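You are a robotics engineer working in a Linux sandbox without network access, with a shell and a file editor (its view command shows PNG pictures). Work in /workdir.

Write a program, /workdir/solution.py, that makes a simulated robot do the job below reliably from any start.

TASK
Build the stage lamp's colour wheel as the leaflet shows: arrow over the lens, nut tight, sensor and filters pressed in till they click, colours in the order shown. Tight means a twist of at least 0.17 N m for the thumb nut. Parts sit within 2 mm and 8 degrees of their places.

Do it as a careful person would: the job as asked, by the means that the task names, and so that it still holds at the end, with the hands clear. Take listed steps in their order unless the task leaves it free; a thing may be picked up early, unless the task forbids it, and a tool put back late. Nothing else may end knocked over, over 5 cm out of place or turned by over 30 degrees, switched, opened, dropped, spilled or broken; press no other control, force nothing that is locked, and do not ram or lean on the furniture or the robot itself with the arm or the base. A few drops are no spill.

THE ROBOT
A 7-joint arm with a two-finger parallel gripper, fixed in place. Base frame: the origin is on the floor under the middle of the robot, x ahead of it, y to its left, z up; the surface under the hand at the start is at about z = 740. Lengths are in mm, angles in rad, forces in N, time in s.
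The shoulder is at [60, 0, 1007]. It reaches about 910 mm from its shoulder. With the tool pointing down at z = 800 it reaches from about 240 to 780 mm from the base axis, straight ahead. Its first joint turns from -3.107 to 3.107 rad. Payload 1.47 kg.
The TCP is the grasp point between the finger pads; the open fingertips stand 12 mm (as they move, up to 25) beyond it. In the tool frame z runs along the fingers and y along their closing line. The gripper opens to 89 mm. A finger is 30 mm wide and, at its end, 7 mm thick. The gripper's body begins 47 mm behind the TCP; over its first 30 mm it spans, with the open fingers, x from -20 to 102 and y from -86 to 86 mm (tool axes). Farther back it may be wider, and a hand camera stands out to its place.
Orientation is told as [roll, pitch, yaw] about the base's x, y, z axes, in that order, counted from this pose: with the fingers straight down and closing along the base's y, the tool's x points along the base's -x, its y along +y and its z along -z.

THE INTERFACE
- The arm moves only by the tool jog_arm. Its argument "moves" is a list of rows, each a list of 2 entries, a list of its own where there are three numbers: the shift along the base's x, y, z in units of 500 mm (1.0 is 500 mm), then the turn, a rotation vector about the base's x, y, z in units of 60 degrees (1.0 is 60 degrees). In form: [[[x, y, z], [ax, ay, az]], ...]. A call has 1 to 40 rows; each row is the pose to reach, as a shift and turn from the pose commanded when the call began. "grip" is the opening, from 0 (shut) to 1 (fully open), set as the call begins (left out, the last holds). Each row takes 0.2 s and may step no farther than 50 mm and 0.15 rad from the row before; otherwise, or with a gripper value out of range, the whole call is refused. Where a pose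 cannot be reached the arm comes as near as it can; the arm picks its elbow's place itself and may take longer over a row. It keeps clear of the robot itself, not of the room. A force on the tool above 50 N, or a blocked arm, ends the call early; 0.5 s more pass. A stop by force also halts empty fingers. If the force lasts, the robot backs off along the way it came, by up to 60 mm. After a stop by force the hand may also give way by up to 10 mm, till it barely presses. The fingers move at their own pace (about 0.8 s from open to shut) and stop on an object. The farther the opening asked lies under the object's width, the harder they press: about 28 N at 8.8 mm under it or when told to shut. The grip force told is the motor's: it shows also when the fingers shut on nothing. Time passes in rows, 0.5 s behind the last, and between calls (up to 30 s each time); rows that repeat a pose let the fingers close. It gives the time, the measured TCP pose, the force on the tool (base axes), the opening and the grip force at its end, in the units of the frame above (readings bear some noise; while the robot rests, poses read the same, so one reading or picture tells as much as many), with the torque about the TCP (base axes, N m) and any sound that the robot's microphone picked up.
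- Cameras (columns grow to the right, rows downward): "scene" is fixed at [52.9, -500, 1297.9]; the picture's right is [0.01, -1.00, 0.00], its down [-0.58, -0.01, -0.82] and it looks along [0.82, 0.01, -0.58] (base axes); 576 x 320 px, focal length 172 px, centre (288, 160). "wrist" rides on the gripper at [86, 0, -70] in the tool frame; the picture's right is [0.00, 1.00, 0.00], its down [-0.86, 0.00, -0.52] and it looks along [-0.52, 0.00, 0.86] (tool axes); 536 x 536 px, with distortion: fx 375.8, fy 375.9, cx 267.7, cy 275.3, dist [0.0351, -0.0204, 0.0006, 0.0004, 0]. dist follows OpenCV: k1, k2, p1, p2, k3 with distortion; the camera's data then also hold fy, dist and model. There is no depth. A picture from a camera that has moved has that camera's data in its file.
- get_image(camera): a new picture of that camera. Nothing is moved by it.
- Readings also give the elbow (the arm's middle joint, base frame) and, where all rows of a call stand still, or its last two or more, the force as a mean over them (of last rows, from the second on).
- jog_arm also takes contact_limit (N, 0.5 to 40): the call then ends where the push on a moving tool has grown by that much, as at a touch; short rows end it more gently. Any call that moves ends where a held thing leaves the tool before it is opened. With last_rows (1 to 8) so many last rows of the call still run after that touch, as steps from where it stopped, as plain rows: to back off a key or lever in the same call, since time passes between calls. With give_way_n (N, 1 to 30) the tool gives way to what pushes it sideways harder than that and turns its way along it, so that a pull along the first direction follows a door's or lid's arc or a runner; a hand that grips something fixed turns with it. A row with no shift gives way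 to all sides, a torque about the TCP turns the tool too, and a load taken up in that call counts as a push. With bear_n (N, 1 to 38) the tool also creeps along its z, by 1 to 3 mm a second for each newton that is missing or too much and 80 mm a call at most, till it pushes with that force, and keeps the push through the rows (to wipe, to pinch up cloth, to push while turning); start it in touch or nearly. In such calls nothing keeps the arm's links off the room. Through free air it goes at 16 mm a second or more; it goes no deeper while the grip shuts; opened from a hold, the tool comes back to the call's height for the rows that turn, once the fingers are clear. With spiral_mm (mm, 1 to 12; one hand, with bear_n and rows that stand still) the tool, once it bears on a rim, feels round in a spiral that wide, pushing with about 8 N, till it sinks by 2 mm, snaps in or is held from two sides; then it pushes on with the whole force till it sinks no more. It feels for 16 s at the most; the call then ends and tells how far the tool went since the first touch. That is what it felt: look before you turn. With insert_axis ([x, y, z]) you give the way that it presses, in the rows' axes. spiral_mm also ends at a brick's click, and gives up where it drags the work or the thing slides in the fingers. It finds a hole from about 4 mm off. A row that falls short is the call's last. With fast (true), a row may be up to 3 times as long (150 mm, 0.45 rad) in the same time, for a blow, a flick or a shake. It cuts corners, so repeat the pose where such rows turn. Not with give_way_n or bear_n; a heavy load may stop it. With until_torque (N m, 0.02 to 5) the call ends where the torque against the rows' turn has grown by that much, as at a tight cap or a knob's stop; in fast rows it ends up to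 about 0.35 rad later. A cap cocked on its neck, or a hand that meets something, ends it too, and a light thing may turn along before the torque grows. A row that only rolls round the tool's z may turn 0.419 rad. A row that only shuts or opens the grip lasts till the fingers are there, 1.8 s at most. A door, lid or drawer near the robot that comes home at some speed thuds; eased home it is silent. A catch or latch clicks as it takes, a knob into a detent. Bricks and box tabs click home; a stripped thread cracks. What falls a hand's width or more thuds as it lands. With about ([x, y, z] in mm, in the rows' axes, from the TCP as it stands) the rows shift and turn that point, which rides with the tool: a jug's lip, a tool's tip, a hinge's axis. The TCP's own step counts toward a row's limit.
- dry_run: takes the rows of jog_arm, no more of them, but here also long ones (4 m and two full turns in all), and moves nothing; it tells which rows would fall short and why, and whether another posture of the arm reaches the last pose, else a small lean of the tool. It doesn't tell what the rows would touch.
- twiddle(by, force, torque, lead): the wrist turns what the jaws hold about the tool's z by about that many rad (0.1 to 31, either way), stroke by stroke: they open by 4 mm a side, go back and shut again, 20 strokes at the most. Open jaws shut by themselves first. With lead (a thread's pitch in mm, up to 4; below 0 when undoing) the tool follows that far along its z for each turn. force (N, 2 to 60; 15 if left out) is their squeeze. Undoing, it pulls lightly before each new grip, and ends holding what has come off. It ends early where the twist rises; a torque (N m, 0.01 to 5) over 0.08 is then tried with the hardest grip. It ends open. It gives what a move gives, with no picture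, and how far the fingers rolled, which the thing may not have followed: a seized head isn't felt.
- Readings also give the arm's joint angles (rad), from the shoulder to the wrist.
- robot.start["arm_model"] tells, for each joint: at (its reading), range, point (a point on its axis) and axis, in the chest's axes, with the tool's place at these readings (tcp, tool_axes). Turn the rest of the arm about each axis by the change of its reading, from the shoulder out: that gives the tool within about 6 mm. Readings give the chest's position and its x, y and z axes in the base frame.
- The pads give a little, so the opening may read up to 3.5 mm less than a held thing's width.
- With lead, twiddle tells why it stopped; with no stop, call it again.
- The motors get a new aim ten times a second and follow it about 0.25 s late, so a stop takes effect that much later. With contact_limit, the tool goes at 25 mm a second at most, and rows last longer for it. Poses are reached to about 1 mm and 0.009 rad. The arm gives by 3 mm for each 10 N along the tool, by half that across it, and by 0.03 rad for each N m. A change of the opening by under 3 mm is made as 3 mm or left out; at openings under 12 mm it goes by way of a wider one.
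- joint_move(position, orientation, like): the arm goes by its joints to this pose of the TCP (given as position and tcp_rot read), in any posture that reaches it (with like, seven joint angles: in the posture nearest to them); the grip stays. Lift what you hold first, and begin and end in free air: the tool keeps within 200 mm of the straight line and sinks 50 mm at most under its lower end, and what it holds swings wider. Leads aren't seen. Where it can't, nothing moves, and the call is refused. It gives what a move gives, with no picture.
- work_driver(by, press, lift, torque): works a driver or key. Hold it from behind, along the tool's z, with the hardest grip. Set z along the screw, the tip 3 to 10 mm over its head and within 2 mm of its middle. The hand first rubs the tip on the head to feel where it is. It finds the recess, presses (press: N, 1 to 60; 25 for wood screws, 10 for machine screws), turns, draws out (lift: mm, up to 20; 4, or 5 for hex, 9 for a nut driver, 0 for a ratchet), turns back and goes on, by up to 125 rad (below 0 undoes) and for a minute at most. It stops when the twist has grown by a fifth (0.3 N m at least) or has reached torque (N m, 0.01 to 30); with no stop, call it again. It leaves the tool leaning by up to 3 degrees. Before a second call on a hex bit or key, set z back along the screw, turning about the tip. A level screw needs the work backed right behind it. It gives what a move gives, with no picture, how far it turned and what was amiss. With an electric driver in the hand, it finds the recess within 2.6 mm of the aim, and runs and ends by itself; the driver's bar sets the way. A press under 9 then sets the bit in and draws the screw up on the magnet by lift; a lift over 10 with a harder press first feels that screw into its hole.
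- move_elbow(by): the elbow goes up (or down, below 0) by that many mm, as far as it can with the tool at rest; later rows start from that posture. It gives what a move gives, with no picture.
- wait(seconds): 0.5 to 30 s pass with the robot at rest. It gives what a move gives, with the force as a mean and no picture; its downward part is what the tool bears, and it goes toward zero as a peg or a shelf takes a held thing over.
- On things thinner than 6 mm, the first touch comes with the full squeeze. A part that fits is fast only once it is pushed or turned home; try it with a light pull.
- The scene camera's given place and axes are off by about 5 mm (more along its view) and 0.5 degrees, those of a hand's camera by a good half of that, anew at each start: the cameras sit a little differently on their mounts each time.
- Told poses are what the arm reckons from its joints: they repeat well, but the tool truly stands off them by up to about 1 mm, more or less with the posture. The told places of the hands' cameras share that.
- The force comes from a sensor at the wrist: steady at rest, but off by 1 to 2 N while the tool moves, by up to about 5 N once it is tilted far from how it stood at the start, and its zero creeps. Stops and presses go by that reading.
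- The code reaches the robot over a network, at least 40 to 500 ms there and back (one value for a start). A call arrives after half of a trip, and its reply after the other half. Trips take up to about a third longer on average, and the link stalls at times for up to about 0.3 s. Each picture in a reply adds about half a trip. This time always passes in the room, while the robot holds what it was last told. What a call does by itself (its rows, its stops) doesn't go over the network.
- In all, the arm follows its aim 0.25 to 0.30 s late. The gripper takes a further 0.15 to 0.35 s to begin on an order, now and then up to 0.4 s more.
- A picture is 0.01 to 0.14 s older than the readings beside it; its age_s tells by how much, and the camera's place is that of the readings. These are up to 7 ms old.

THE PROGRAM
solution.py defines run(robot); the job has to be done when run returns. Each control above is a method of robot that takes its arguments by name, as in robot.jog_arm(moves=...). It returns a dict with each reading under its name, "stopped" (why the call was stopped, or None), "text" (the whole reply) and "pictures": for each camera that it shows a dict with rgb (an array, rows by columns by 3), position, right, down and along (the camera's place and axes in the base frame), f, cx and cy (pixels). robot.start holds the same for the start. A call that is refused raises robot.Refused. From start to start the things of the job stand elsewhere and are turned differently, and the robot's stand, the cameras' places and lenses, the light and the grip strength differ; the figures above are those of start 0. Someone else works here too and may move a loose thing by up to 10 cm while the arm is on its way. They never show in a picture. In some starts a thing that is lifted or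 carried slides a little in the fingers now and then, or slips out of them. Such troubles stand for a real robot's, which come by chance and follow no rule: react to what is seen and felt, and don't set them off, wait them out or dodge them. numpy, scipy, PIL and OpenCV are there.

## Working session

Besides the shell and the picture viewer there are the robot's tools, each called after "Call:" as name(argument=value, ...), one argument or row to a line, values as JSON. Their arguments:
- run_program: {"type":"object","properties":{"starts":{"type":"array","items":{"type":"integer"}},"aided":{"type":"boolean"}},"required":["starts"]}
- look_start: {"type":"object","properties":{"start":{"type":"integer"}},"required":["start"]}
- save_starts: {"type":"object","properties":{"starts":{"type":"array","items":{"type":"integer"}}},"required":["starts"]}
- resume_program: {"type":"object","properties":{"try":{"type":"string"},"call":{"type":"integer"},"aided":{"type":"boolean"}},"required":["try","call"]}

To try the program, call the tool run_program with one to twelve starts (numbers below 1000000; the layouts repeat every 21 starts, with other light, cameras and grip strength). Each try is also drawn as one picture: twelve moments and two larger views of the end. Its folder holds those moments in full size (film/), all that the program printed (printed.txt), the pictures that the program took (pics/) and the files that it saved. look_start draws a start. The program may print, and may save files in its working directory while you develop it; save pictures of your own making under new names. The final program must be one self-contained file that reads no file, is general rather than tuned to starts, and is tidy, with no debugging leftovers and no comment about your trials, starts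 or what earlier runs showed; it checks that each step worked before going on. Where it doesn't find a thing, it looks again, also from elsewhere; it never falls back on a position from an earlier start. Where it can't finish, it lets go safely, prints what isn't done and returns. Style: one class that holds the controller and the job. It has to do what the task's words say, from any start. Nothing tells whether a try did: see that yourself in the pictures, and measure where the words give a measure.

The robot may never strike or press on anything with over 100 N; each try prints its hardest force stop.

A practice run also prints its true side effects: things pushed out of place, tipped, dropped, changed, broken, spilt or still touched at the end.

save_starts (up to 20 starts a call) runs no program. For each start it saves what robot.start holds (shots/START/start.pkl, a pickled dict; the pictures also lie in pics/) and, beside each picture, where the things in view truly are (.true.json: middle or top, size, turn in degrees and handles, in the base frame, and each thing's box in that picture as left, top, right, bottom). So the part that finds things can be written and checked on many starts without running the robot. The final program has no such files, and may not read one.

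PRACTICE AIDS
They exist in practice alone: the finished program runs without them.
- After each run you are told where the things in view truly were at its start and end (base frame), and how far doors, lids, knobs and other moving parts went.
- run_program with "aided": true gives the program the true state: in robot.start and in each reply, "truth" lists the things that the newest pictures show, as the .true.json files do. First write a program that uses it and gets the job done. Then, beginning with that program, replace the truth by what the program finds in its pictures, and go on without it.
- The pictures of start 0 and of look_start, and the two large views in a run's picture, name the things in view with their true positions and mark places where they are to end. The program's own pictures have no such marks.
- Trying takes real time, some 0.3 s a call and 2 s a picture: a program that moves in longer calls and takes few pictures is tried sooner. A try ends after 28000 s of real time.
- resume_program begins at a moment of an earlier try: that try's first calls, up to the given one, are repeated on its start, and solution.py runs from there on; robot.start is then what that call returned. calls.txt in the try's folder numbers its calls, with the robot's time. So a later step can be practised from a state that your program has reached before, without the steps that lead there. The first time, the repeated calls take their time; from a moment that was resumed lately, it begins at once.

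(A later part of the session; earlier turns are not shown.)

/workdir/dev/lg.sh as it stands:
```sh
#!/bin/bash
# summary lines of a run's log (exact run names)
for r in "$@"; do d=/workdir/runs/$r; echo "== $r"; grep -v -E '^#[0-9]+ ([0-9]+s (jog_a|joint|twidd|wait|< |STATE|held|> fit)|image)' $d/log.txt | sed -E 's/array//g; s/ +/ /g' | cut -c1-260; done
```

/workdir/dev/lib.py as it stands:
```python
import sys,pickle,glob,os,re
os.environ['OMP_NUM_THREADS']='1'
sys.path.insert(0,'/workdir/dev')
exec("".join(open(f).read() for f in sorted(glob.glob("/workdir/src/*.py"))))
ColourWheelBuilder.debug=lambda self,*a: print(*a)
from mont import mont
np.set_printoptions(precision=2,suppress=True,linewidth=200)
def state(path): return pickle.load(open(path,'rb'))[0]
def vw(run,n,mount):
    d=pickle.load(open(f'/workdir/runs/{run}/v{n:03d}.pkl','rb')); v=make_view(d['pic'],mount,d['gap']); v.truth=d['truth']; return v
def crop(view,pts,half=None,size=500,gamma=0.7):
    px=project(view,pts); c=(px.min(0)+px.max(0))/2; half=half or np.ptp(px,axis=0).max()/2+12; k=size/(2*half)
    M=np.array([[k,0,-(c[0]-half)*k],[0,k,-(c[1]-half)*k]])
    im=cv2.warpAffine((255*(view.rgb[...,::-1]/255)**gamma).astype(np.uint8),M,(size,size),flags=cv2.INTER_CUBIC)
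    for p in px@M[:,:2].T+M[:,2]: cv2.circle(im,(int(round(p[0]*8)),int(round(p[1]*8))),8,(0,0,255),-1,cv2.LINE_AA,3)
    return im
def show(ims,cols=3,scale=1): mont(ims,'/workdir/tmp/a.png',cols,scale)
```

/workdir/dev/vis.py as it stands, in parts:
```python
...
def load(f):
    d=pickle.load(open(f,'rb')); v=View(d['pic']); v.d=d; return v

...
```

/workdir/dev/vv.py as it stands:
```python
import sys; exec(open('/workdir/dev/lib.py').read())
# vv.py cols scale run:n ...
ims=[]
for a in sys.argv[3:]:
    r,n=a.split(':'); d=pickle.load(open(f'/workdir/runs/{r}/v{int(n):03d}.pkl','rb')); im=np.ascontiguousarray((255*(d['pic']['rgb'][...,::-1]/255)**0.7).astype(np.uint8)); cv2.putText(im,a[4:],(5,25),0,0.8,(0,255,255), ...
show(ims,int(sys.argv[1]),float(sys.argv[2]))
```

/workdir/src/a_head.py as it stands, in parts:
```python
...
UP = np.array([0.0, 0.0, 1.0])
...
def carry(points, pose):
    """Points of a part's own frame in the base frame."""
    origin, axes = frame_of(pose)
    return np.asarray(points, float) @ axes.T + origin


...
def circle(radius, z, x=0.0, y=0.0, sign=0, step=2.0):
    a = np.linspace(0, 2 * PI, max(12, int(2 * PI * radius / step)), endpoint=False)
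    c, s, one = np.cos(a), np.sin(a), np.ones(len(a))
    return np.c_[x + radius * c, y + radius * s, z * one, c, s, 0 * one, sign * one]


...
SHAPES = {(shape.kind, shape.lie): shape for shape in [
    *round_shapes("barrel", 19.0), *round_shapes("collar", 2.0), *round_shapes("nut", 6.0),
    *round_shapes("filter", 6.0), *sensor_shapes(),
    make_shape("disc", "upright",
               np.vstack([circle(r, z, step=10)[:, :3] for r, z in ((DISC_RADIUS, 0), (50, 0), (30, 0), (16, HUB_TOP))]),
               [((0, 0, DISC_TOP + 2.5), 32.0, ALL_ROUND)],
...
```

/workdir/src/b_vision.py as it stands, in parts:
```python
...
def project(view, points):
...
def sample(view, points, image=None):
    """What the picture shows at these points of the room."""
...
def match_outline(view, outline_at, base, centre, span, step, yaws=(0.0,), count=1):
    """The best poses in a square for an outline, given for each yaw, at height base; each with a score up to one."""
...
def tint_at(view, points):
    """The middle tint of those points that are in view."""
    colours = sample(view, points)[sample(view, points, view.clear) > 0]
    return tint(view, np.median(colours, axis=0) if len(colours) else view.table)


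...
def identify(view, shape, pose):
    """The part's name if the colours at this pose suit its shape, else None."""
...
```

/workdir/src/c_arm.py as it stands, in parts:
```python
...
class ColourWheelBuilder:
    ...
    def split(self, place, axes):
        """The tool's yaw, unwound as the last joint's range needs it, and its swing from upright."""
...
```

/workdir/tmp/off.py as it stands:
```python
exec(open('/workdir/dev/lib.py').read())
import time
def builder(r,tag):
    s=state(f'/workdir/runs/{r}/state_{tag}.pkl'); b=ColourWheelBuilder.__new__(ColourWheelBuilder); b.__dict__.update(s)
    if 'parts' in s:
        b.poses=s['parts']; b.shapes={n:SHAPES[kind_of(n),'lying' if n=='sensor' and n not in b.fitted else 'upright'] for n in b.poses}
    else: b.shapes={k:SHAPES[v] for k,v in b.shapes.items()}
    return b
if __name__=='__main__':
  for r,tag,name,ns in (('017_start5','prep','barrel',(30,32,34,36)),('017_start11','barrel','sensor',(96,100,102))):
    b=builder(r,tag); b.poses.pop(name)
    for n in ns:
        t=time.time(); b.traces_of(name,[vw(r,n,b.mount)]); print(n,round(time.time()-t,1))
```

Call:
run_program(
  starts=[22,25,26,28,29,31,32,34],
  aided=true,
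)

```text
start 22: the program ran to its end; ended at 664 s after 339 calls; force stops 0; side effects: none; picture: runs/029_start22/film.png
truly, at the start (base frame, mm): motor plate middle [632.0, 5.0, 786.0], turned -80.0 degrees; lens barrel middle [708.0, 181.0, 755.0], turned 93.0 degrees; wheel disc middle [824.0, 368.0, 749.0], turned 114.0 degrees; clamp collar middle [465.0, 12.0, 744.0], turned -25.0 degrees; wheel sensor middle [783.0, -224.0, 747.0], turned -64.0 degrees; red filter middle [521.0, -288.0, 747.0], turned -128.0 degrees; orange filter middle [493.0, 183.0, 747.0], turned -159.0 degrees; yellow filter middle [767.0, -48.0, 747.0], turned -117.0 degrees; green filter middle [635.0, 326.0, 747.0], turned 20.0 degrees; teal filter middle [550.0, 437.0, 747.0], turned -55.0 degrees; blue filter middle [644.0, -214.0, 747.0], turned 38.0 degrees; purple filter middle [486.0, 76.0, 747.0], turned -177.0 degrees; pink filter middle [411.0, 218.0, 747.0], turned -174.0 degrees
truly, at the end (base frame, mm): motor plate middle [632.0, 5.0, 786.0], turned -80.0 degrees; lens barrel middle [672.0, 26.0, 764.0], turned 83.0 degrees; wheel disc middle [621.0, 16.0, 804.0], turned -80.0 degrees; clamp collar middle [621.0, 16.0, 817.0], turned -22.0 degrees; wheel sensor middle [636.0, -74.0, 776.0], turned 99.0 degrees; red filter middle [521.0, -288.0, 747.0], turned -128.0 degrees; orange filter middle [493.0, 183.0, 747.0], turned -159.0 degrees; yellow filter middle [767.0, -47.0, 747.0], turned -117.0 degrees; green filter middle [635.0, 326.0, 747.0], turned 20.0 degrees; teal filter middle [550.0, 437.0, 747.0], turned -55.0 degrees; blue filter middle [644.0, -214.0, 747.0], turned 38.0 degrees; purple filter middle [486.0, 76.0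, 747.0], turned -177.0 degrees; pink filter middle [411.0, 218.0, 747.0], turned -174.0 degrees; leaflet middle [909.0, 10.0, 873.0], turned -90.0 degrees
Trouble: the fingers missed the sensor.
Trouble: the sensor slipped out of the fingers.
Trouble: the nut slipped out of the fingers.
Trouble: the nut cannot be reached.
Trouble: the nut cannot be reached.
Trouble: the nut is not where it was.
Trouble: the fingers missed the nut.
Not done: nut, green, yellow, orange, red, pink, purple, blue, teal

start 25: the program ran to its end; ended at 473 s after 197 calls; force stops 0; side effects: none; picture: runs/029_start25/film.png
truly, at the start (base frame, mm): motor plate middle [463.0, 188.0, 786.0], turned 64.0 degrees; lens barrel middle [565.0, 5.0, 755.0], turned -9.0 degrees; wheel disc middle [727.0, 466.0, 749.0], turned -45.0 degrees; clamp collar middle [623.0, 131.0, 744.0], turned 63.0 degrees; wheel sensor middle [559.0, -94.0, 747.0], turned 4.0 degrees; red filter middle [777.0, -193.0, 747.0], turned -16.0 degrees; orange filter middle [658.0, 186.0, 747.0], turned -143.0 degrees; yellow filter middle [392.0, -44.0, 747.0], turned -48.0 degrees; blue filter middle [760.0, -137.0, 747.0], turned 91.0 degrees; purple filter middle [712.0, -30.0, 747.0], turned -151.0 degrees
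truly, at the end (base frame, mm): motor plate middle [462.0, 187.0, 786.0], turned 64.0 degrees; lens barrel middle [462.0, 170.0, 818.0], turned -77.0 degrees; wheel disc middle [592.0, 320.0, 749.0], turned -101.0 degrees; wheel sensor middle [559.0, -94.0, 747.0], turned 4.0 degrees; thumb nut middle [481.0, 392.0, 747.0], turned -103.0 degrees; red filter middle [777.0, -193.0, 747.0], turned -16.0 degrees; orange filter middle [658.0, 186.0, 747.0], turned -143.0 degrees; yellow filter middle [392.0, -44.0, 747.0], turned -48.0 degrees; green filter middle [434.0, 421.0, 747.0], turned 88.0 degrees; teal filter middle [738.0, 212.0, 747.0], turned 11.0 degrees; blue filter middle [760.0, -137.0, 747.0], turned 91.0 degrees; purple filter middle [712.0, -30.0, 747.0], turned -151.0 degrees; leaflet middle [896.0, 112.0, 873.0], turned -86.0 degrees
Trouble: the fingers missed the barrel.
Trouble: the barrel slipped out of the fingers.
Trouble: the barrel cannot be reached.
Trouble: the fingers missed the barrel.
Trouble: the hand did not get where it was sent.
Not done: barrel, sensor, disc, collar, nut, green, yellow, orange, red, pink, purple, blue, teal

start 26: the program ran to its end; ended at 1419 s after 789 calls; force stops 0; side effects: none; picture: runs/029_start26/film.png
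truly, at the start (base frame, mm): motor plate middle [418.0, 182.0, 786.0], turned -95.0 degrees; lens barrel middle [663.0, 79.0, 755.0], turned 105.0 degrees; wheel disc middle [631.0, 581.0, 749.0], turned -97.0 degrees; wheel sensor middle [611.0, 257.0, 747.0], turned -148.0 degrees; thumb nut middle [519.0, 474.0, 747.0], turned 138.0 degrees; red filter middle [563.0, -9.0, 747.0], turned 117.0 degrees; orange filter middle [404.0, 623.0, 747.0], turned 161.0 degrees; green filter middle [452.0, 516.0, 747.0], turned -162.0 degrees; teal filter middle [537.0, 406.0, 747.0], turned -130.0 degrees; blue filter middle [574.0, 66.0, 747.0], turned -174.0 degrees; purple filter middle [685.0, 228.0, 747.0], turned 177.0 degrees; pink filter middle [627.0, 354.0, 747.0], turned -66.0 degrees
truly, at the end (base frame, mm): motor plate middle [418.0, 181.0, 786.0], turned -95.0 degrees; wheel disc middle [409.0, 195.0, 804.0], turned -95.0 degrees; wheel sensor middle [401.0, 104.0, 776.0], turned -95.0 degrees; orange filter middle [414.0, 143.0, 802.0], turned 108.0 degrees; yellow filter middle [380.0, 153.0, 802.0], turned 128.0 degrees; teal filter middle [531.0, 798.0, 755.0], turned -116.0 degrees
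Trouble: the fingers missed the barrel.
Trouble: the sensor slipped out of the fingers.
Trouble: the collar slipped out of the fingers.
Trouble: the red slipped out of the fingers.
Trouble: the purple slipped out of the fingers.
Trouble: the purple cannot be reached.
Trouble: the purple is not where it was.
Trouble: the teal slipped out of the fingers.
Trouble: the teal cannot be reached.
Trouble: the teal cannot be reached.
Trouble: the teal cannot be reached.
Trouble: the teal cannot be reached.
Not done: teal

start 28: the program ran to its end; ended at 1619 s after 724 calls; force stops 0; side effects: none; picture: runs/029_start28/film.png
truly, at the start (base frame, mm): motor plate middle [545.0, 187.0, 786.0], turned -90.0 degrees; lens barrel middle [427.0, 5.0, 755.0], turned -74.0 degrees; wheel disc middle [765.0, 478.0, 749.0], turned 168.0 degrees; clamp collar middle [580.0, 12.0, 744.0], turned 151.0 degrees; wheel sensor middle [682.0, -85.0, 747.0], turned -41.0 degrees; thumb nut middle [697.0, 183.0, 747.0], turned -8.0 degrees; red filter middle [429.0, 234.0, 747.0], turned 62.0 degrees; orange filter middle [603.0, 417.0, 747.0], turned -178.0 degrees; yellow filter middle [456.0, 322.0, 747.0], turned 49.0 degrees; green filter middle [540.0, 510.0, 747.0], turned 128.0 degrees; teal filter middle [283.0, 388.0, 747.0], turned -112.0 degrees; blue filter middle [426.0, 129.0, 747.0], turned 151.0 degrees; purple filter middle [509.0, -6.0, 747.0], turned 103.0 degrees; pink filter middle [671.0, 259.0, 747.0], turned 158.0 degrees
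truly, at the end (base frame, mm): motor plate middle [545.0, 186.0, 786.0], turned -90.0 degrees; wheel disc middle [536.0, 200.0, 804.0], turned -91.0 degrees; clamp collar middle [536.0, 200.0, 817.0], turned 171.0 degrees; wheel sensor middle [535.0, 108.0, 776.0], turned -90.0 degrees; thumb nut middle [535.0, 200.0, 829.0], turned -21.0 degrees; red filter middle [575.0, 166.0, 802.0], turned 88.0 degrees; orange filter middle [544.0, 148.0, 802.0], turned -126.0 degrees; yellow filter middle [509.0, 155.0, 802.0], turned -21.0 degrees; green filter middle [486.0, 182.0, 802.0], turned -173.0 degrees; teal filter middle [283.0, 388.0, 747.0], turned -112.0 degrees; blue filter middle [426.0, 129.0, 747.0], turned 151.0 degrees; purple filter middle [544.0, 166.0, 811.0], turned 109.0 degrees; pink filter middle [576.0, 233.0, 802.0], turned 87.0 degrees
Trouble: the disc slipped out of the fingers.
Trouble: the disc is nowhere in sight.
Trouble: the disc is nowhere in sight.
Trouble: the collar slipped out of the fingers.
Trouble: the orange slipped out of the fingers.
Trouble: the red slipped out of the fingers.
Trouble: the purple slipped out of the fingers.
Trouble: the purple cannot be reached.
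Trouble: the purple cannot be reached.
Trouble: the purple cannot be reached.
Trouble: the purple cannot be reached.
Not done: purple, blue, teal

start 29: the program ran to its end; ended at 1148 s after 496 calls; force stops 0; side effects: none; picture: runs/029_start29/film.png
truly, at the start (base frame, mm): motor plate middle [516.0, 280.0, 786.0], turned -167.0 degrees; lens barrel middle [556.0, -48.0, 755.0], turned -117.0 degrees; wheel disc middle [727.0, 420.0, 749.0], turned -92.0 degrees; clamp collar middle [687.0, 73.0, 744.0], turned 104.0 degrees; wheel sensor middle [419.0, 47.0, 747.0], turned 90.0 degrees; thumb nut middle [453.0, 130.0, 747.0], turned 114.0 degrees; red filter middle [632.0, 145.0, 747.0], turned 144.0 degrees; orange filter middle [396.0, 511.0, 747.0], turned 57.0 degrees; yellow filter middle [568.0, 38.0, 747.0], turned -144.0 degrees; green filter middle [624.0, 539.0, 747.0], turned 33.0 degrees; teal filter middle [712.0, 222.0, 747.0], turned -149.0 degrees; blue filter middle [706.0, 153.0, 747.0], turned 88.0 degrees; purple filter middle [605.0, -248.0, 747.0], turned 106.0 degrees; pink filter middle [604.0, 425.0, 747.0], turned 40.0 degrees
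truly, at the end (base frame, mm): motor plate middle [516.0, 280.0, 786.0], turned -168.0 degrees; wheel disc middle [528.0, 293.0, 804.0], turned -169.0 degrees; clamp collar middle [529.0, 293.0, 817.0], turned 124.0 degrees; wheel sensor middle [438.0, 273.0, 776.0], turned -167.0 degrees; thumb nut middle [527.0, 292.0, 829.0], turned -92.0 degrees; red filter middle [632.0, 145.0, 747.0], turned 144.0 degrees; orange filter middle [480.0, 275.0, 805.0], turned -36.0 degrees; yellow filter middle [479.0, 310.0, 802.0], turned -73.0 degrees; green filter middle [501.0, 337.0, 802.0], turned 23.0 degrees; teal filter middle [712.0, 222.0, 747.0], turned -149.0 degrees; blue filter middle [706.0, 153.0, 747.0], turned 88.0 degrees; pink filter middle [604.0, 425.0, 747.0], turned 40.0 degrees
Trouble: the barrel slipped out of the fingers.
Trouble: the nut slipped out of the fingers.
Trouble: the nut slipped out of the fingers.
Trouble: the orange slipped out of the fingers.
Trouble: the orange is not where it was.
Trouble: the orange cannot be reached.
Trouble: the orange is not where it was.
Trouble: the orange cannot be reached.
Not done: orange, red, pink, purple, blue, teal

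start 31: the program ran to its end; ended at 1306 s after 597 calls; force stops 0; side effects: none; picture: runs/029_start31/film.png
truly, at the start (base frame, mm): motor plate middle [537.0, 198.0, 786.0], turned 162.0 degrees; lens barrel middle [563.0, 20.0, 755.0], turned -103.0 degrees; wheel disc middle [473.0, 498.0, 749.0], turned 89.0 degrees; clamp collar middle [650.0, 28.0, 744.0], turned 4.0 degrees; wheel sensor middle [587.0, -96.0, 747.0], turned -32.0 degrees; red filter middle [752.0, -158.0, 747.0], turned -90.0 degrees; orange filter middle [408.0, 380.0, 747.0], turned -80.0 degrees; yellow filter middle [515.0, -183.0, 747.0], turned 65.0 degrees; teal filter middle [543.0, 363.0, 747.0], turned -73.0 degrees; blue filter middle [411.0, 21.0, 747.0], turned 53.0 degrees; purple filter middle [634.0, -269.0, 747.0], turned 18.0 degrees
truly, at the end (base frame, mm): motor plate middle [537.0, 198.0, 786.0], turned 162.0 degrees; lens barrel middle [538.0, 154.0, 764.0], turned -31.0 degrees; wheel disc middle [553.0, 203.0, 804.0], turned 162.0 degrees; wheel sensor middle [466.0, 232.0, 776.0], turned 162.0 degrees; orange filter middle [408.0, 380.0, 747.0], turned -80.0 degrees; teal filter middle [543.0, 363.0, 747.0], turned -73.0 degrees; blue filter middle [411.0, 21.0, 747.0], turned 53.0 degrees
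Trouble: the disc slipped out of the fingers.
Trouble: the collar slipped out of the fingers.
Trouble: the collar is not where it was.
Trouble: the collar sits askew in the fingers.
Trouble: the green slipped out of the fingers.
Trouble: the green cannot be reached.
Trouble: the green cannot be reached.
Trouble: the green cannot be reached.
Trouble: the green cannot be reached.
Not done: green, yellow, orange, red, pink, purple, blue, teal

start 32: the program ran to its end; ended at 715 s after 372 calls; force stops 0; side effects: none; picture: runs/029_start32/film.png
truly, at the start (base frame, mm): motor plate middle [553.0, 82.0, 786.0], turned 7.0 degrees; lens barrel middle [788.0, 6.0, 755.0], turned -8.0 degrees; wheel disc middle [652.0, 404.0, 749.0], turned 53.0 degrees; clamp collar middle [730.0, -206.0, 744.0], turned 59.0 degrees; wheel sensor middle [692.0, -131.0, 747.0], turned 124.0 degrees; thumb nut middle [760.0, 182.0, 747.0], turned -155.0 degrees; red filter middle [434.0, -153.0, 747.0], turned -83.0 degrees; orange filter middle [719.0, 232.0, 747.0], turned -79.0 degrees; yellow filter middle [823.0, 189.0, 747.0], turned 109.0 degrees; green filter middle [722.0, -29.0, 747.0], turned -3.0 degrees; teal filter middle [572.0, 261.0, 747.0], turned 42.0 degrees; blue filter middle [794.0, -123.0, 747.0], turned 128.0 degrees; purple filter middle [581.0, -82.0, 747.0], turned 12.0 degrees; pink filter middle [787.0, 291.0, 747.0], turned -132.0 degrees
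truly, at the end (base frame, mm): motor plate middle [553.0, 82.0, 786.0], turned 7.0 degrees; wheel disc middle [541.0, 69.0, 804.0], turned 7.0 degrees; clamp collar middle [541.0, 69.0, 817.0], turned 85.0 degrees; wheel sensor middle [632.0, 81.0, 776.0], turned 7.0 degrees; red filter middle [434.0, -153.0, 747.0], turned -83.0 degrees; orange filter middle [719.0, 232.0, 747.0], turned -79.0 degrees; yellow filter middle [823.0, 189.0, 747.0], turned 109.0 degrees; green filter middle [722.0, -29.0, 747.0], turned -3.0 degrees; teal filter middle [572.0, 261.0, 747.0], turned 42.0 degrees; blue filter middle [794.0, -123.0, 747.0], turned 128.0 degrees; purple filter middle [581.0, -82.0, 747.0], turned 12.0 degrees; pink filter middle [787.0, 291.0, 747.0], turned -132.0 degrees; leaflet middle [1011.0, 105.0, 873.0], turned -91.0 degrees
Trouble: the fingers missed the barrel.
Trouble: the barrel slipped out of the fingers.
Trouble: the nut slipped out of the fingers.
Trouble: the nut cannot be reached.
Trouble: the nut cannot be reached.
Trouble: the nut cannot be reached.
Trouble: the nut cannot be reached.
Not done: nut, green, yellow, orange, red, pink, purple, blue, teal

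start 34: the program ran to its end; ended at 418 s after 158 calls; force stops 0; side effects: none; picture: runs/029_start34/film.png
truly, at the start (base frame, mm): motor plate middle [480.0, 192.0, 786.0], turned -1.0 degrees; wheel disc middle [743.0, 506.0, 749.0], turned -98.0 degrees; clamp collar middle [688.0, 7.0, 744.0], turned 88.0 degrees; wheel sensor middle [628.0, -17.0, 747.0], turned 151.0 degrees; red filter middle [625.0, -73.0, 747.0], turned 173.0 degrees; orange filter middle [463.0, 509.0, 747.0], turned 24.0 degrees; yellow filter middle [701.0, -242.0, 747.0], turned -66.0 degrees; green filter middle [629.0, 345.0, 747.0], turned -86.0 degrees; teal filter middle [577.0, 478.0, 747.0], turned -84.0 degrees; blue filter middle [668.0, 80.0, 747.0], turned 16.0 degrees; purple filter middle [623.0, -195.0, 747.0], turned 127.0 degrees; pink filter middle [458.0, 44.0, 747.0], turned -79.0 degrees
truly, at the end (base frame, mm): motor plate middle [480.0, 192.0, 786.0], turned -1.0 degrees; wheel disc middle [533.0, 403.0, 749.0], turned -118.0 degrees; clamp collar middle [688.0, 7.0, 744.0], turned 88.0 degrees; wheel sensor middle [628.0, -17.0, 747.0], turned 151.0 degrees; red filter middle [625.0, -73.0, 747.0], turned 173.0 degrees; orange filter middle [463.0, 509.0, 747.0], turned 24.0 degrees; yellow filter middle [701.0, -242.0, 747.0], turned -66.0 degrees; green filter middle [629.0, 345.0, 747.0], turned -86.0 degrees; teal filter middle [577.0, 478.0, 747.0], turned -84.0 degrees; blue filter middle [668.0, 80.0, 747.0], turned 16.0 degrees; purple filter middle [623.0, -195.0, 747.0], turned 127.0 degrees; pink filter middle [458.0, 44.0, 747.0], turned -79.0 degrees; leaflet middle [862.0, 120.0, 873.0], turned -90.0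 degrees
Trouble: the barrel cannot be reached.
Trouble: the barrel cannot be reached.
Trouble: the barrel is not where it was.
Trouble: the barrel cannot be reached.
Trouble: the barrel is not where it was.
Not done: barrel, sensor, disc, collar, nut, green, yellow, orange, red, pink, purple, blue, teal
```

```bash
cd /workdir; cat > dev/s.sh <<'EOF'
#!/bin/bash
# s.sh run from-pattern lines
cd /workdir; dev/lg.sh $1 | grep -v -E " base|in hand|reference|touch|check|press|calibrate| level " | sed -E "s/np.float64//g; s/[][()',{}]//g; s/ +/ /g" | awk -v p="$2" '$0~p{f=1} f' | cut -c1-${4:-125} | head -$3
EOF
chmod +x dev/s.sh; dev/s.sh 029_start34 "==" 16; python3 - <<'EOF'
exec(open('/workdir/tmp/off.py').read().split("if __name__")[0])
b=builder('029_start34','prep'); print({k:v.round(0) for k,v in b.poses.items() if k in('barrel','disc','plate','nut')}, b.leaflet)
for f in sorted(glob.glob('/workdir/runs/029_start34/v*.pkl')):
    t=[x for x in pickle.load(open(f,'rb'))['truth'] or [] if 'barrel' in x['name']]
    if t: print(f[-8:],{k:v for k,v in t[0].items() if 'middle' in k}); break
EOF
```

```text
== 029_start34
#27 55s > search barrel
#35 72s examined barrel 0.48 470.21 195.82 740.49 1.57 lying 0.44 471.12 174.83 749.49 6.06 lying 0.4 475.16 172.03 740.49 5.
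#51 128s examined barrel 0.66 742.61 503.74 740.49 4.53 lying 0.57 739.48 507.37 740.49 4.84 lying 0.57 739.62 506.66 740.49 
#57 147s examined barrel 0.67 742.3 503.09 740.49 3.07 lying 0.66 743.65 503.23 740.49 1.55 lying 0.58 744.57 503.31 740.49 4
#57 147s > tip_up barrel
#57 147s > bring_near barrel
#57 147s MISHAP the barrel cannot be reached
#59 162s > search barrel
#66 168s examined barrel 0.66 744.54 503.29 740.49 6.06 lying 0.64 741.8 504.04 740.49 4.38 lying 0.59 742.35 503.47 740.49 1
#66 168s > tip_up barrel
#66 168s > bring_near barrel
#66 168s MISHAP the barrel cannot be reached
#71 187s > search barrel
#78 196s examined barrel 0.64 741.4 504.17 740.49 4.37 lying 0.61 744.26 503.52 740.49 6. lying 0.6 740.64 505.99 740.49 5.28
#78 196s > tip_up barrel
{'plate': array([467., 183., 740.,  -0.]), 'nut': array([320., 305., 740.,   0.]), 'disc': array([744., 506., 740.,   5.])} (array([770.82, 126.09]), array([ 1.  , -0.02]), np.float64(220.0))
v006.pkl {}
```

```bash
cd /workdir && python3 - <<'EOF'
exec(open('/workdir/tmp/off.py').read().split("if __name__")[0])
for f in sorted(glob.glob('/workdir/runs/029_start34/v*.pkl')):
    t=[x for x in pickle.load(open(f,'rb'))['truth'] or [] if 'barrel' in x['name']]
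    if t: print(f[-8:],str(t[0])[:200]); 
    if f[-7:-4]>'050': break
EOF
ls runs/029_start34/v0[0-2]* | xargs -n1 basename | tr '\n' ' '; python3 dev/vv.py 4 0.6 029_start34:2 029_start34:4 029_start34:6 029_start34:8
```

```text
v006.pkl {'name': 'lens barrel', 'centre': [348.0, 9.0, 755.0], 'size': [34.0, 34.0, 30.0], 'yaw': -80.0, 'tilt': 0, 'foot_top_z': [740.0, 770.0]}
v008.pkl {'name': 'lens barrel', 'centre': [348.0, 9.0, 755.0], 'size': [34.0, 34.0, 30.0], 'yaw': -80.0, 'tilt': 0, 'foot_top_z': [740.0, 770.0]}
v021.pkl {'name': 'lens barrel', 'centre': [348.0, 9.0, 755.0], 'size': [34.0, 34.0, 30.0], 'yaw': -80.0, 'tilt': 0, 'foot_top_z': [740.0, 770.0]}
v024.pkl {'name': 'lens barrel', 'centre': [348.0, 9.0, 755.0], 'size': [34.0, 34.0, 30.0], 'yaw': -80.0, 'tilt': 0, 'foot_top_z': [740.0, 770.0]}
v035.pkl {'name': 'lens barrel', 'centre': [348.0, 9.0, 755.0], 'size': [34.0, 34.0, 30.0], 'yaw': -80.0, 'tilt': 0, 'foot_top_z': [740.0, 770.0]}
v040.pkl {'name': 'lens barrel', 'centre': [348.0, 9.0, 755.0], 'size': [34.0, 34.0, 30.0], 'yaw': -80.0, 'tilt': 0, 'foot_top_z': [740.0, 770.0]}
v042.pkl {'name': 'lens barrel', 'centre': [348.0, 9.0, 755.0], 'size': [34.0, 34.0, 30.0], 'yaw': -80.0, 'tilt': 0, 'foot_top_z': [740.0, 770.0]}
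v004.pkl v006.pkl v008.pkl v010.pkl v018.pkl v021.pkl v024.pkl v027.pkl Traceback (most recent call last):
  File "/workdir/dev/vv.py", line 5, in <module>
    r,n=a.split(':'); d=pickle.load(open(f'/workdir/runs/{r}/v{int(n):03d}.pkl','rb')); im=np.ascontiguousarray((255*(d['pic']['rgb'][...,::-1]/255)**0.7).astype(np.uint8)); cv2.putText(im,a[4:],(5,25),0,0.8,(0,255,255),2); ims.append(im)
                                    ~~~~^^^^^^^^^^^^^^^^^^^^^^^^^^^^^^^^^^^^^^^^^^^^^
FileNotFoundError: [Errno 2] No such file or directory: '/workdir/runs/029_start34/v002.pkl'
```

View /workdir/tmp/a.png

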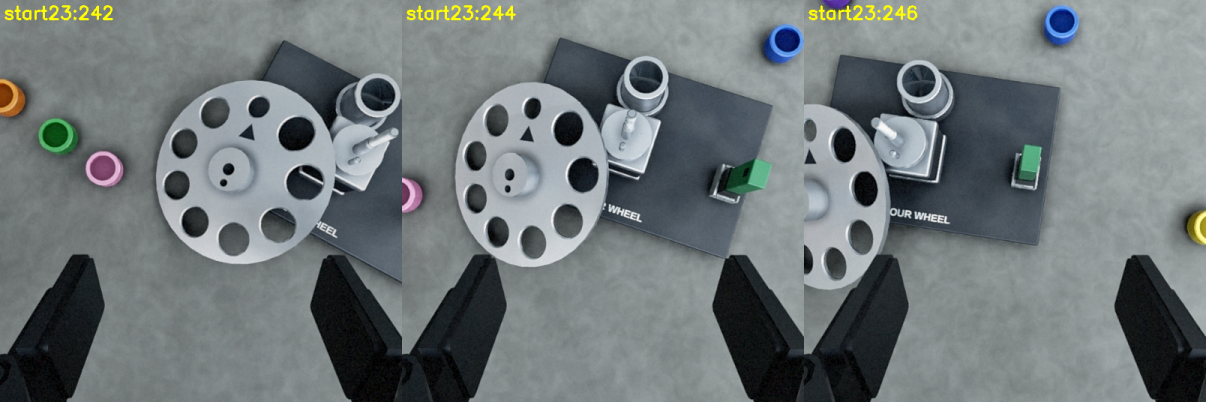

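```bash
cd /workdir && python3 dev/vv.py 3 0.75 029_start34:6 029_start34:8 029_start34:35; cat > tmp/t3.py <<'EOF'
exec(open('/workdir/tmp/off.py').read().split("if __name__")[0])
b=builder('029_start34','prep'); S=SHAPES['barrel','upright']
for n in (6,8,21,24,35,40,42):
    v=vw('029_start34',n,b.mount); p=np.array([348,9,b.table,0.])
    m=match_outline(v,lambda y:S.outline,b.table,p,120,1.0)[0]
    rim=tint_at(v,carry(circle(15,30,step=1)[:,:3],p))
    print(n,project(v,p[None,:3]+UP*30)[0],sample(v,carry(S.outline[:,:3],p),v.clear).mean().round(2),round(m[0],2),m[1],rim,identify(v,S,p))
EOF
python3 tmp/t3.py
```

```text
6 [374.19 576.74] 0.0 0.14 [377.    32.   740.49   0.  ] [0. 0. 1.] None
8 [241.84 555.48] 0.0 0.27 [377.    10.   740.49   0.  ] [0. 0. 1.] None
21 [163.05 400.93] 1.0 0.97 [349.     9.   740.49   0.  ] [2.82 0.08 2.11] barrel
24 [572.36 353.67] 0.0 0.35 [381.    33.   740.49   0.  ] [0. 0. 1.] None
35 [380.54 597.44] 0.0 0.24 [375.    28.   740.49   0.  ] [0. 0. 1.] None
40 [372.24 577.12] 0.0 0.13 [376.    30.   740.49   0.  ] [0. 0. 1.] None
42 [241.4  555.17] 0.0 0.26 [373.     8.   740.49   0.  ] [0. 0. 1.] None
```

View /workdir/tmp/a.png

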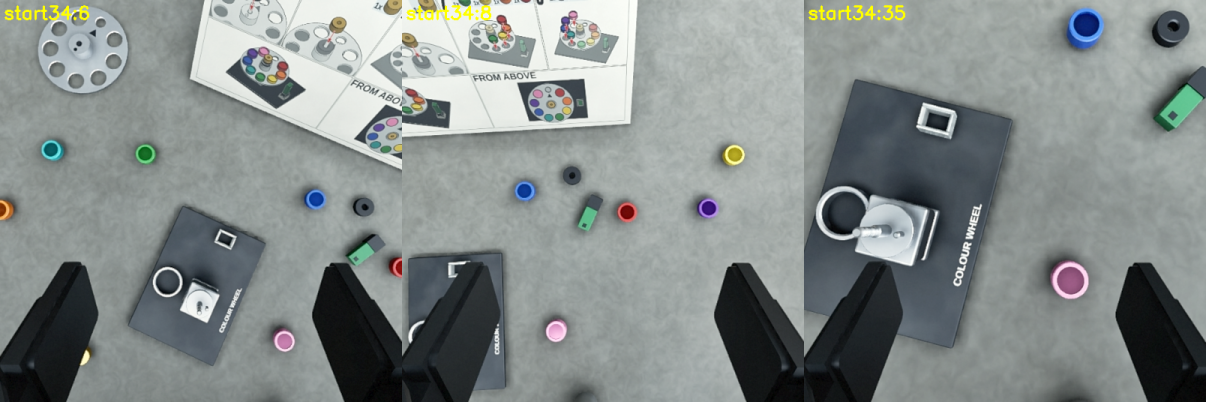

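```bash
cd /workdir && for a in "22 DROP.nut" "25 DROP.barrel" "28 DROP.purple" "29 DROP.orange" "31 DROP.green" "32 DROP.nut"; do set -- $a; dev/s.sh 029_start$1 "$2" 9 110 | grep -v -E "> |slipped" | sed "s/^/$1 /"; done; grep -h DROP runs/029_*/log.txt | sed -E "s/[][()',{}]//g; s/foot_top.*//; s/ +/ /g" | cut -d' ' -f4- | cut -c1-80
```

```text
22 #241 390s DROP nut 611.3 62.5 878.5 centre: 633.0 66.0 756.0 yaw: 142.0 tilt: 180 foot_top_z: 749.0 764.0
22 #251 399s examined nut 0.72 759.89 -48.32 740.36 0.29 lying 0.69 620.72 73.48 788.23 4.82 0.28 -0.03 lying 0.6
22 #251 399s MISHAP the nut cannot be reached
22 #263 431s examined nut 0.68 769.38 -40.01 749.29 4.51 0.48 -0.04 lying 0.67 769.75 -47.36 742.07 1.74 0.11 -0.
25 #65 110s DROP barrel 431. 185.9 896. centre: 465.0 168.0 818.0 yaw: -37.0 tilt: 40 foot_top_z: 795.0 841.0
25 #78 124s examined barrel 0.47 508.4 253.62 740.48 5.79 lying 0.46 464.11 157.27 749.48 -0. upright 0.43 464.82
25 #94 184s examined barrel 0.69 724.34 465.62 740.48 6.19 lying 0.68 727.38 466.43 740.48 1.6 lying 0.66 724.76 
25 #100 200s examined barrel 0.69 727.76 463.22 740.48 4.53 lying 0.67 725.05 464.18 740.48 2.8 lying 0.66 727.77
25 #103 216s locate barrel 0.7 725.88 468.24 740.48 3.3 lying 0.7 725.95 468.46 740.48 6.42 lying
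28 #622 1312s DROP purple 531. 206.3 885.7 centre: 544.0 166.0 811.0 yaw: 109.0 tilt: 40 foot_top_z: 794.0 828.0
28 #632 1325s examined purple 0.64 544.37 160.76 798.01 1.66 -0.27 -0.05 lying 0.57 547.81 172.82 802.38 1.42 0.2
28 #632 1325s MISHAP the purple cannot be reached
28 #644 1352s examined purple 0.7 543.82 165.2 799.38 4.83 -0.24 -0.06 lying 0.61 543.11 166.74 798.78 1.2 lying 
29 #398 870s DROP orange 484.2 264.6 882.8 centre: 480.0 275.0 805.0 yaw: -36.0 tilt: 91 foot_top_z: 784.0 825.0
29 #407 883s examined orange 0.72 482.09 271.97 794.98 4.14 lying 0.59 475.25 270.89 791.78 4.09 -0.08 0.3 lying 
29 #410 899s locate orange 
29 #410 899s MISHAP the orange is not where it was
31 #524 1113s DROP green 540.6 255.8 883.3 centre: 601.0 180.0 805.0 yaw: 125.0 tilt: 77 foot_top_z: 783.0 827.0
31 #534 1122s examined green 0.74 598.19 174.39 792.14 3.6 -0.41 0.19 lying 0.73 595.62 180.61 791.55 3.62 0.04 0
31 #534 1122s MISHAP the green cannot be reached
31 #546 1149s examined green 0.76 597.88 179.21 789.52 3.59 -0.15 0.13 lying 0.69 594.66 182.14 791.46 3.59 0.09 
32 #280 448s DROP nut 544.1 87.3 882.5 centre: 568.0 114.0 797.0 yaw: -157.0 tilt: 24 foot_top_z: 785.0 809.0
32 #290 458s examined nut 0.83 567.13 116.12 791.91 0. 0.4 0.15 upright 0.7 567.38 106.71 790.35 1.65 -0.25 0.11 
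32 #290 458s MISHAP the nut cannot be reached
32 #302 486s examined nut 0.87 567.36 116.05 791.5 0. 0.4 0.15 upright 0.75 712.6 231.03 743.16 -0.13 -0.15 0.12 
sensor 599.3 -95.5 848.4 centre: 629.0 -129.0 747.0 yaw: -162.0 tilt: 92 
nut 611.3 62.5 878.5 centre: 633.0 66.0 756.0 yaw: 142.0 tilt: 180 
barrel 431. 185.9 896. centre: 465.0 168.0 818.0 yaw: -37.0 tilt: 40 
sensor 426.8 115.5 849.5 centre: 398.0 60.0 747.0 yaw: -171.0 tilt: 92 
collar 399.2 189.9 880. centre: 436.0 162.0 803.0 yaw: -6.0 tilt: 0 
red 466.2 114.8 856.1 centre: 537.0 106.0 747.0 yaw: 74.0 tilt: 180 
purple 413.2 248.4 884.4 centre: 432.0 214.0 814.0 yaw: -80.0 tilt: 90 
teal 390.5 241.9 879.6 centre: 396.0 418.0 753.0 yaw: 64.0 tilt: 53 
disc 584.8 181.8 891.8 centre: 548.0 254.0 783.0 yaw: -118.0 tilt: 30 
collar 532.1 175.8 878.9 centre: 548.0 127.0 805.0 yaw: 169.0 tilt: 11 
orange 534.7 147.1 884. centre: 545.0 159.0 806.0 yaw: -167.0 tilt: 0 
red 515.1 186.6 885. centre: 512.0 244.0 807.0 yaw: -148.0 tilt: 160 
purple 531. 206.3 885.7 centre: 544.0 166.0 811.0 yaw: 109.0 tilt: 40 
barrel 543.8 175.1 836.6 centre: 546.0 131.0 755.0 yaw: -41.0 tilt: 0 
nut 511.5 267.3 882.2 centre: 490.0 213.0 756.0 yaw: -148.0 tilt: 180 
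orange 484.2 264.6 882.8 centre: 480.0 275.0 805.0 yaw: -36.0 tilt: 91 
disc 593.9 147.2 923.2 centre: 603.0 179.0 783.0 yaw: 140.0 tilt: 30 
collar 556.3 181.4 879.6 centre: 583.0 127.0 753.0 yaw: -29.0 tilt: 180 
green 540.6 255.8 883.3 centre: 601.0 180.0 805.0 yaw: 125.0 tilt: 77 
barrel 536.6 112.4 895.8 centre: 534.0 122.0 764.0 yaw: -63.0 tilt: 180 
nut 544.1 87.3 882.5 centre: 568.0 114.0 797.0 yaw: -157.0 tilt: 24 
```

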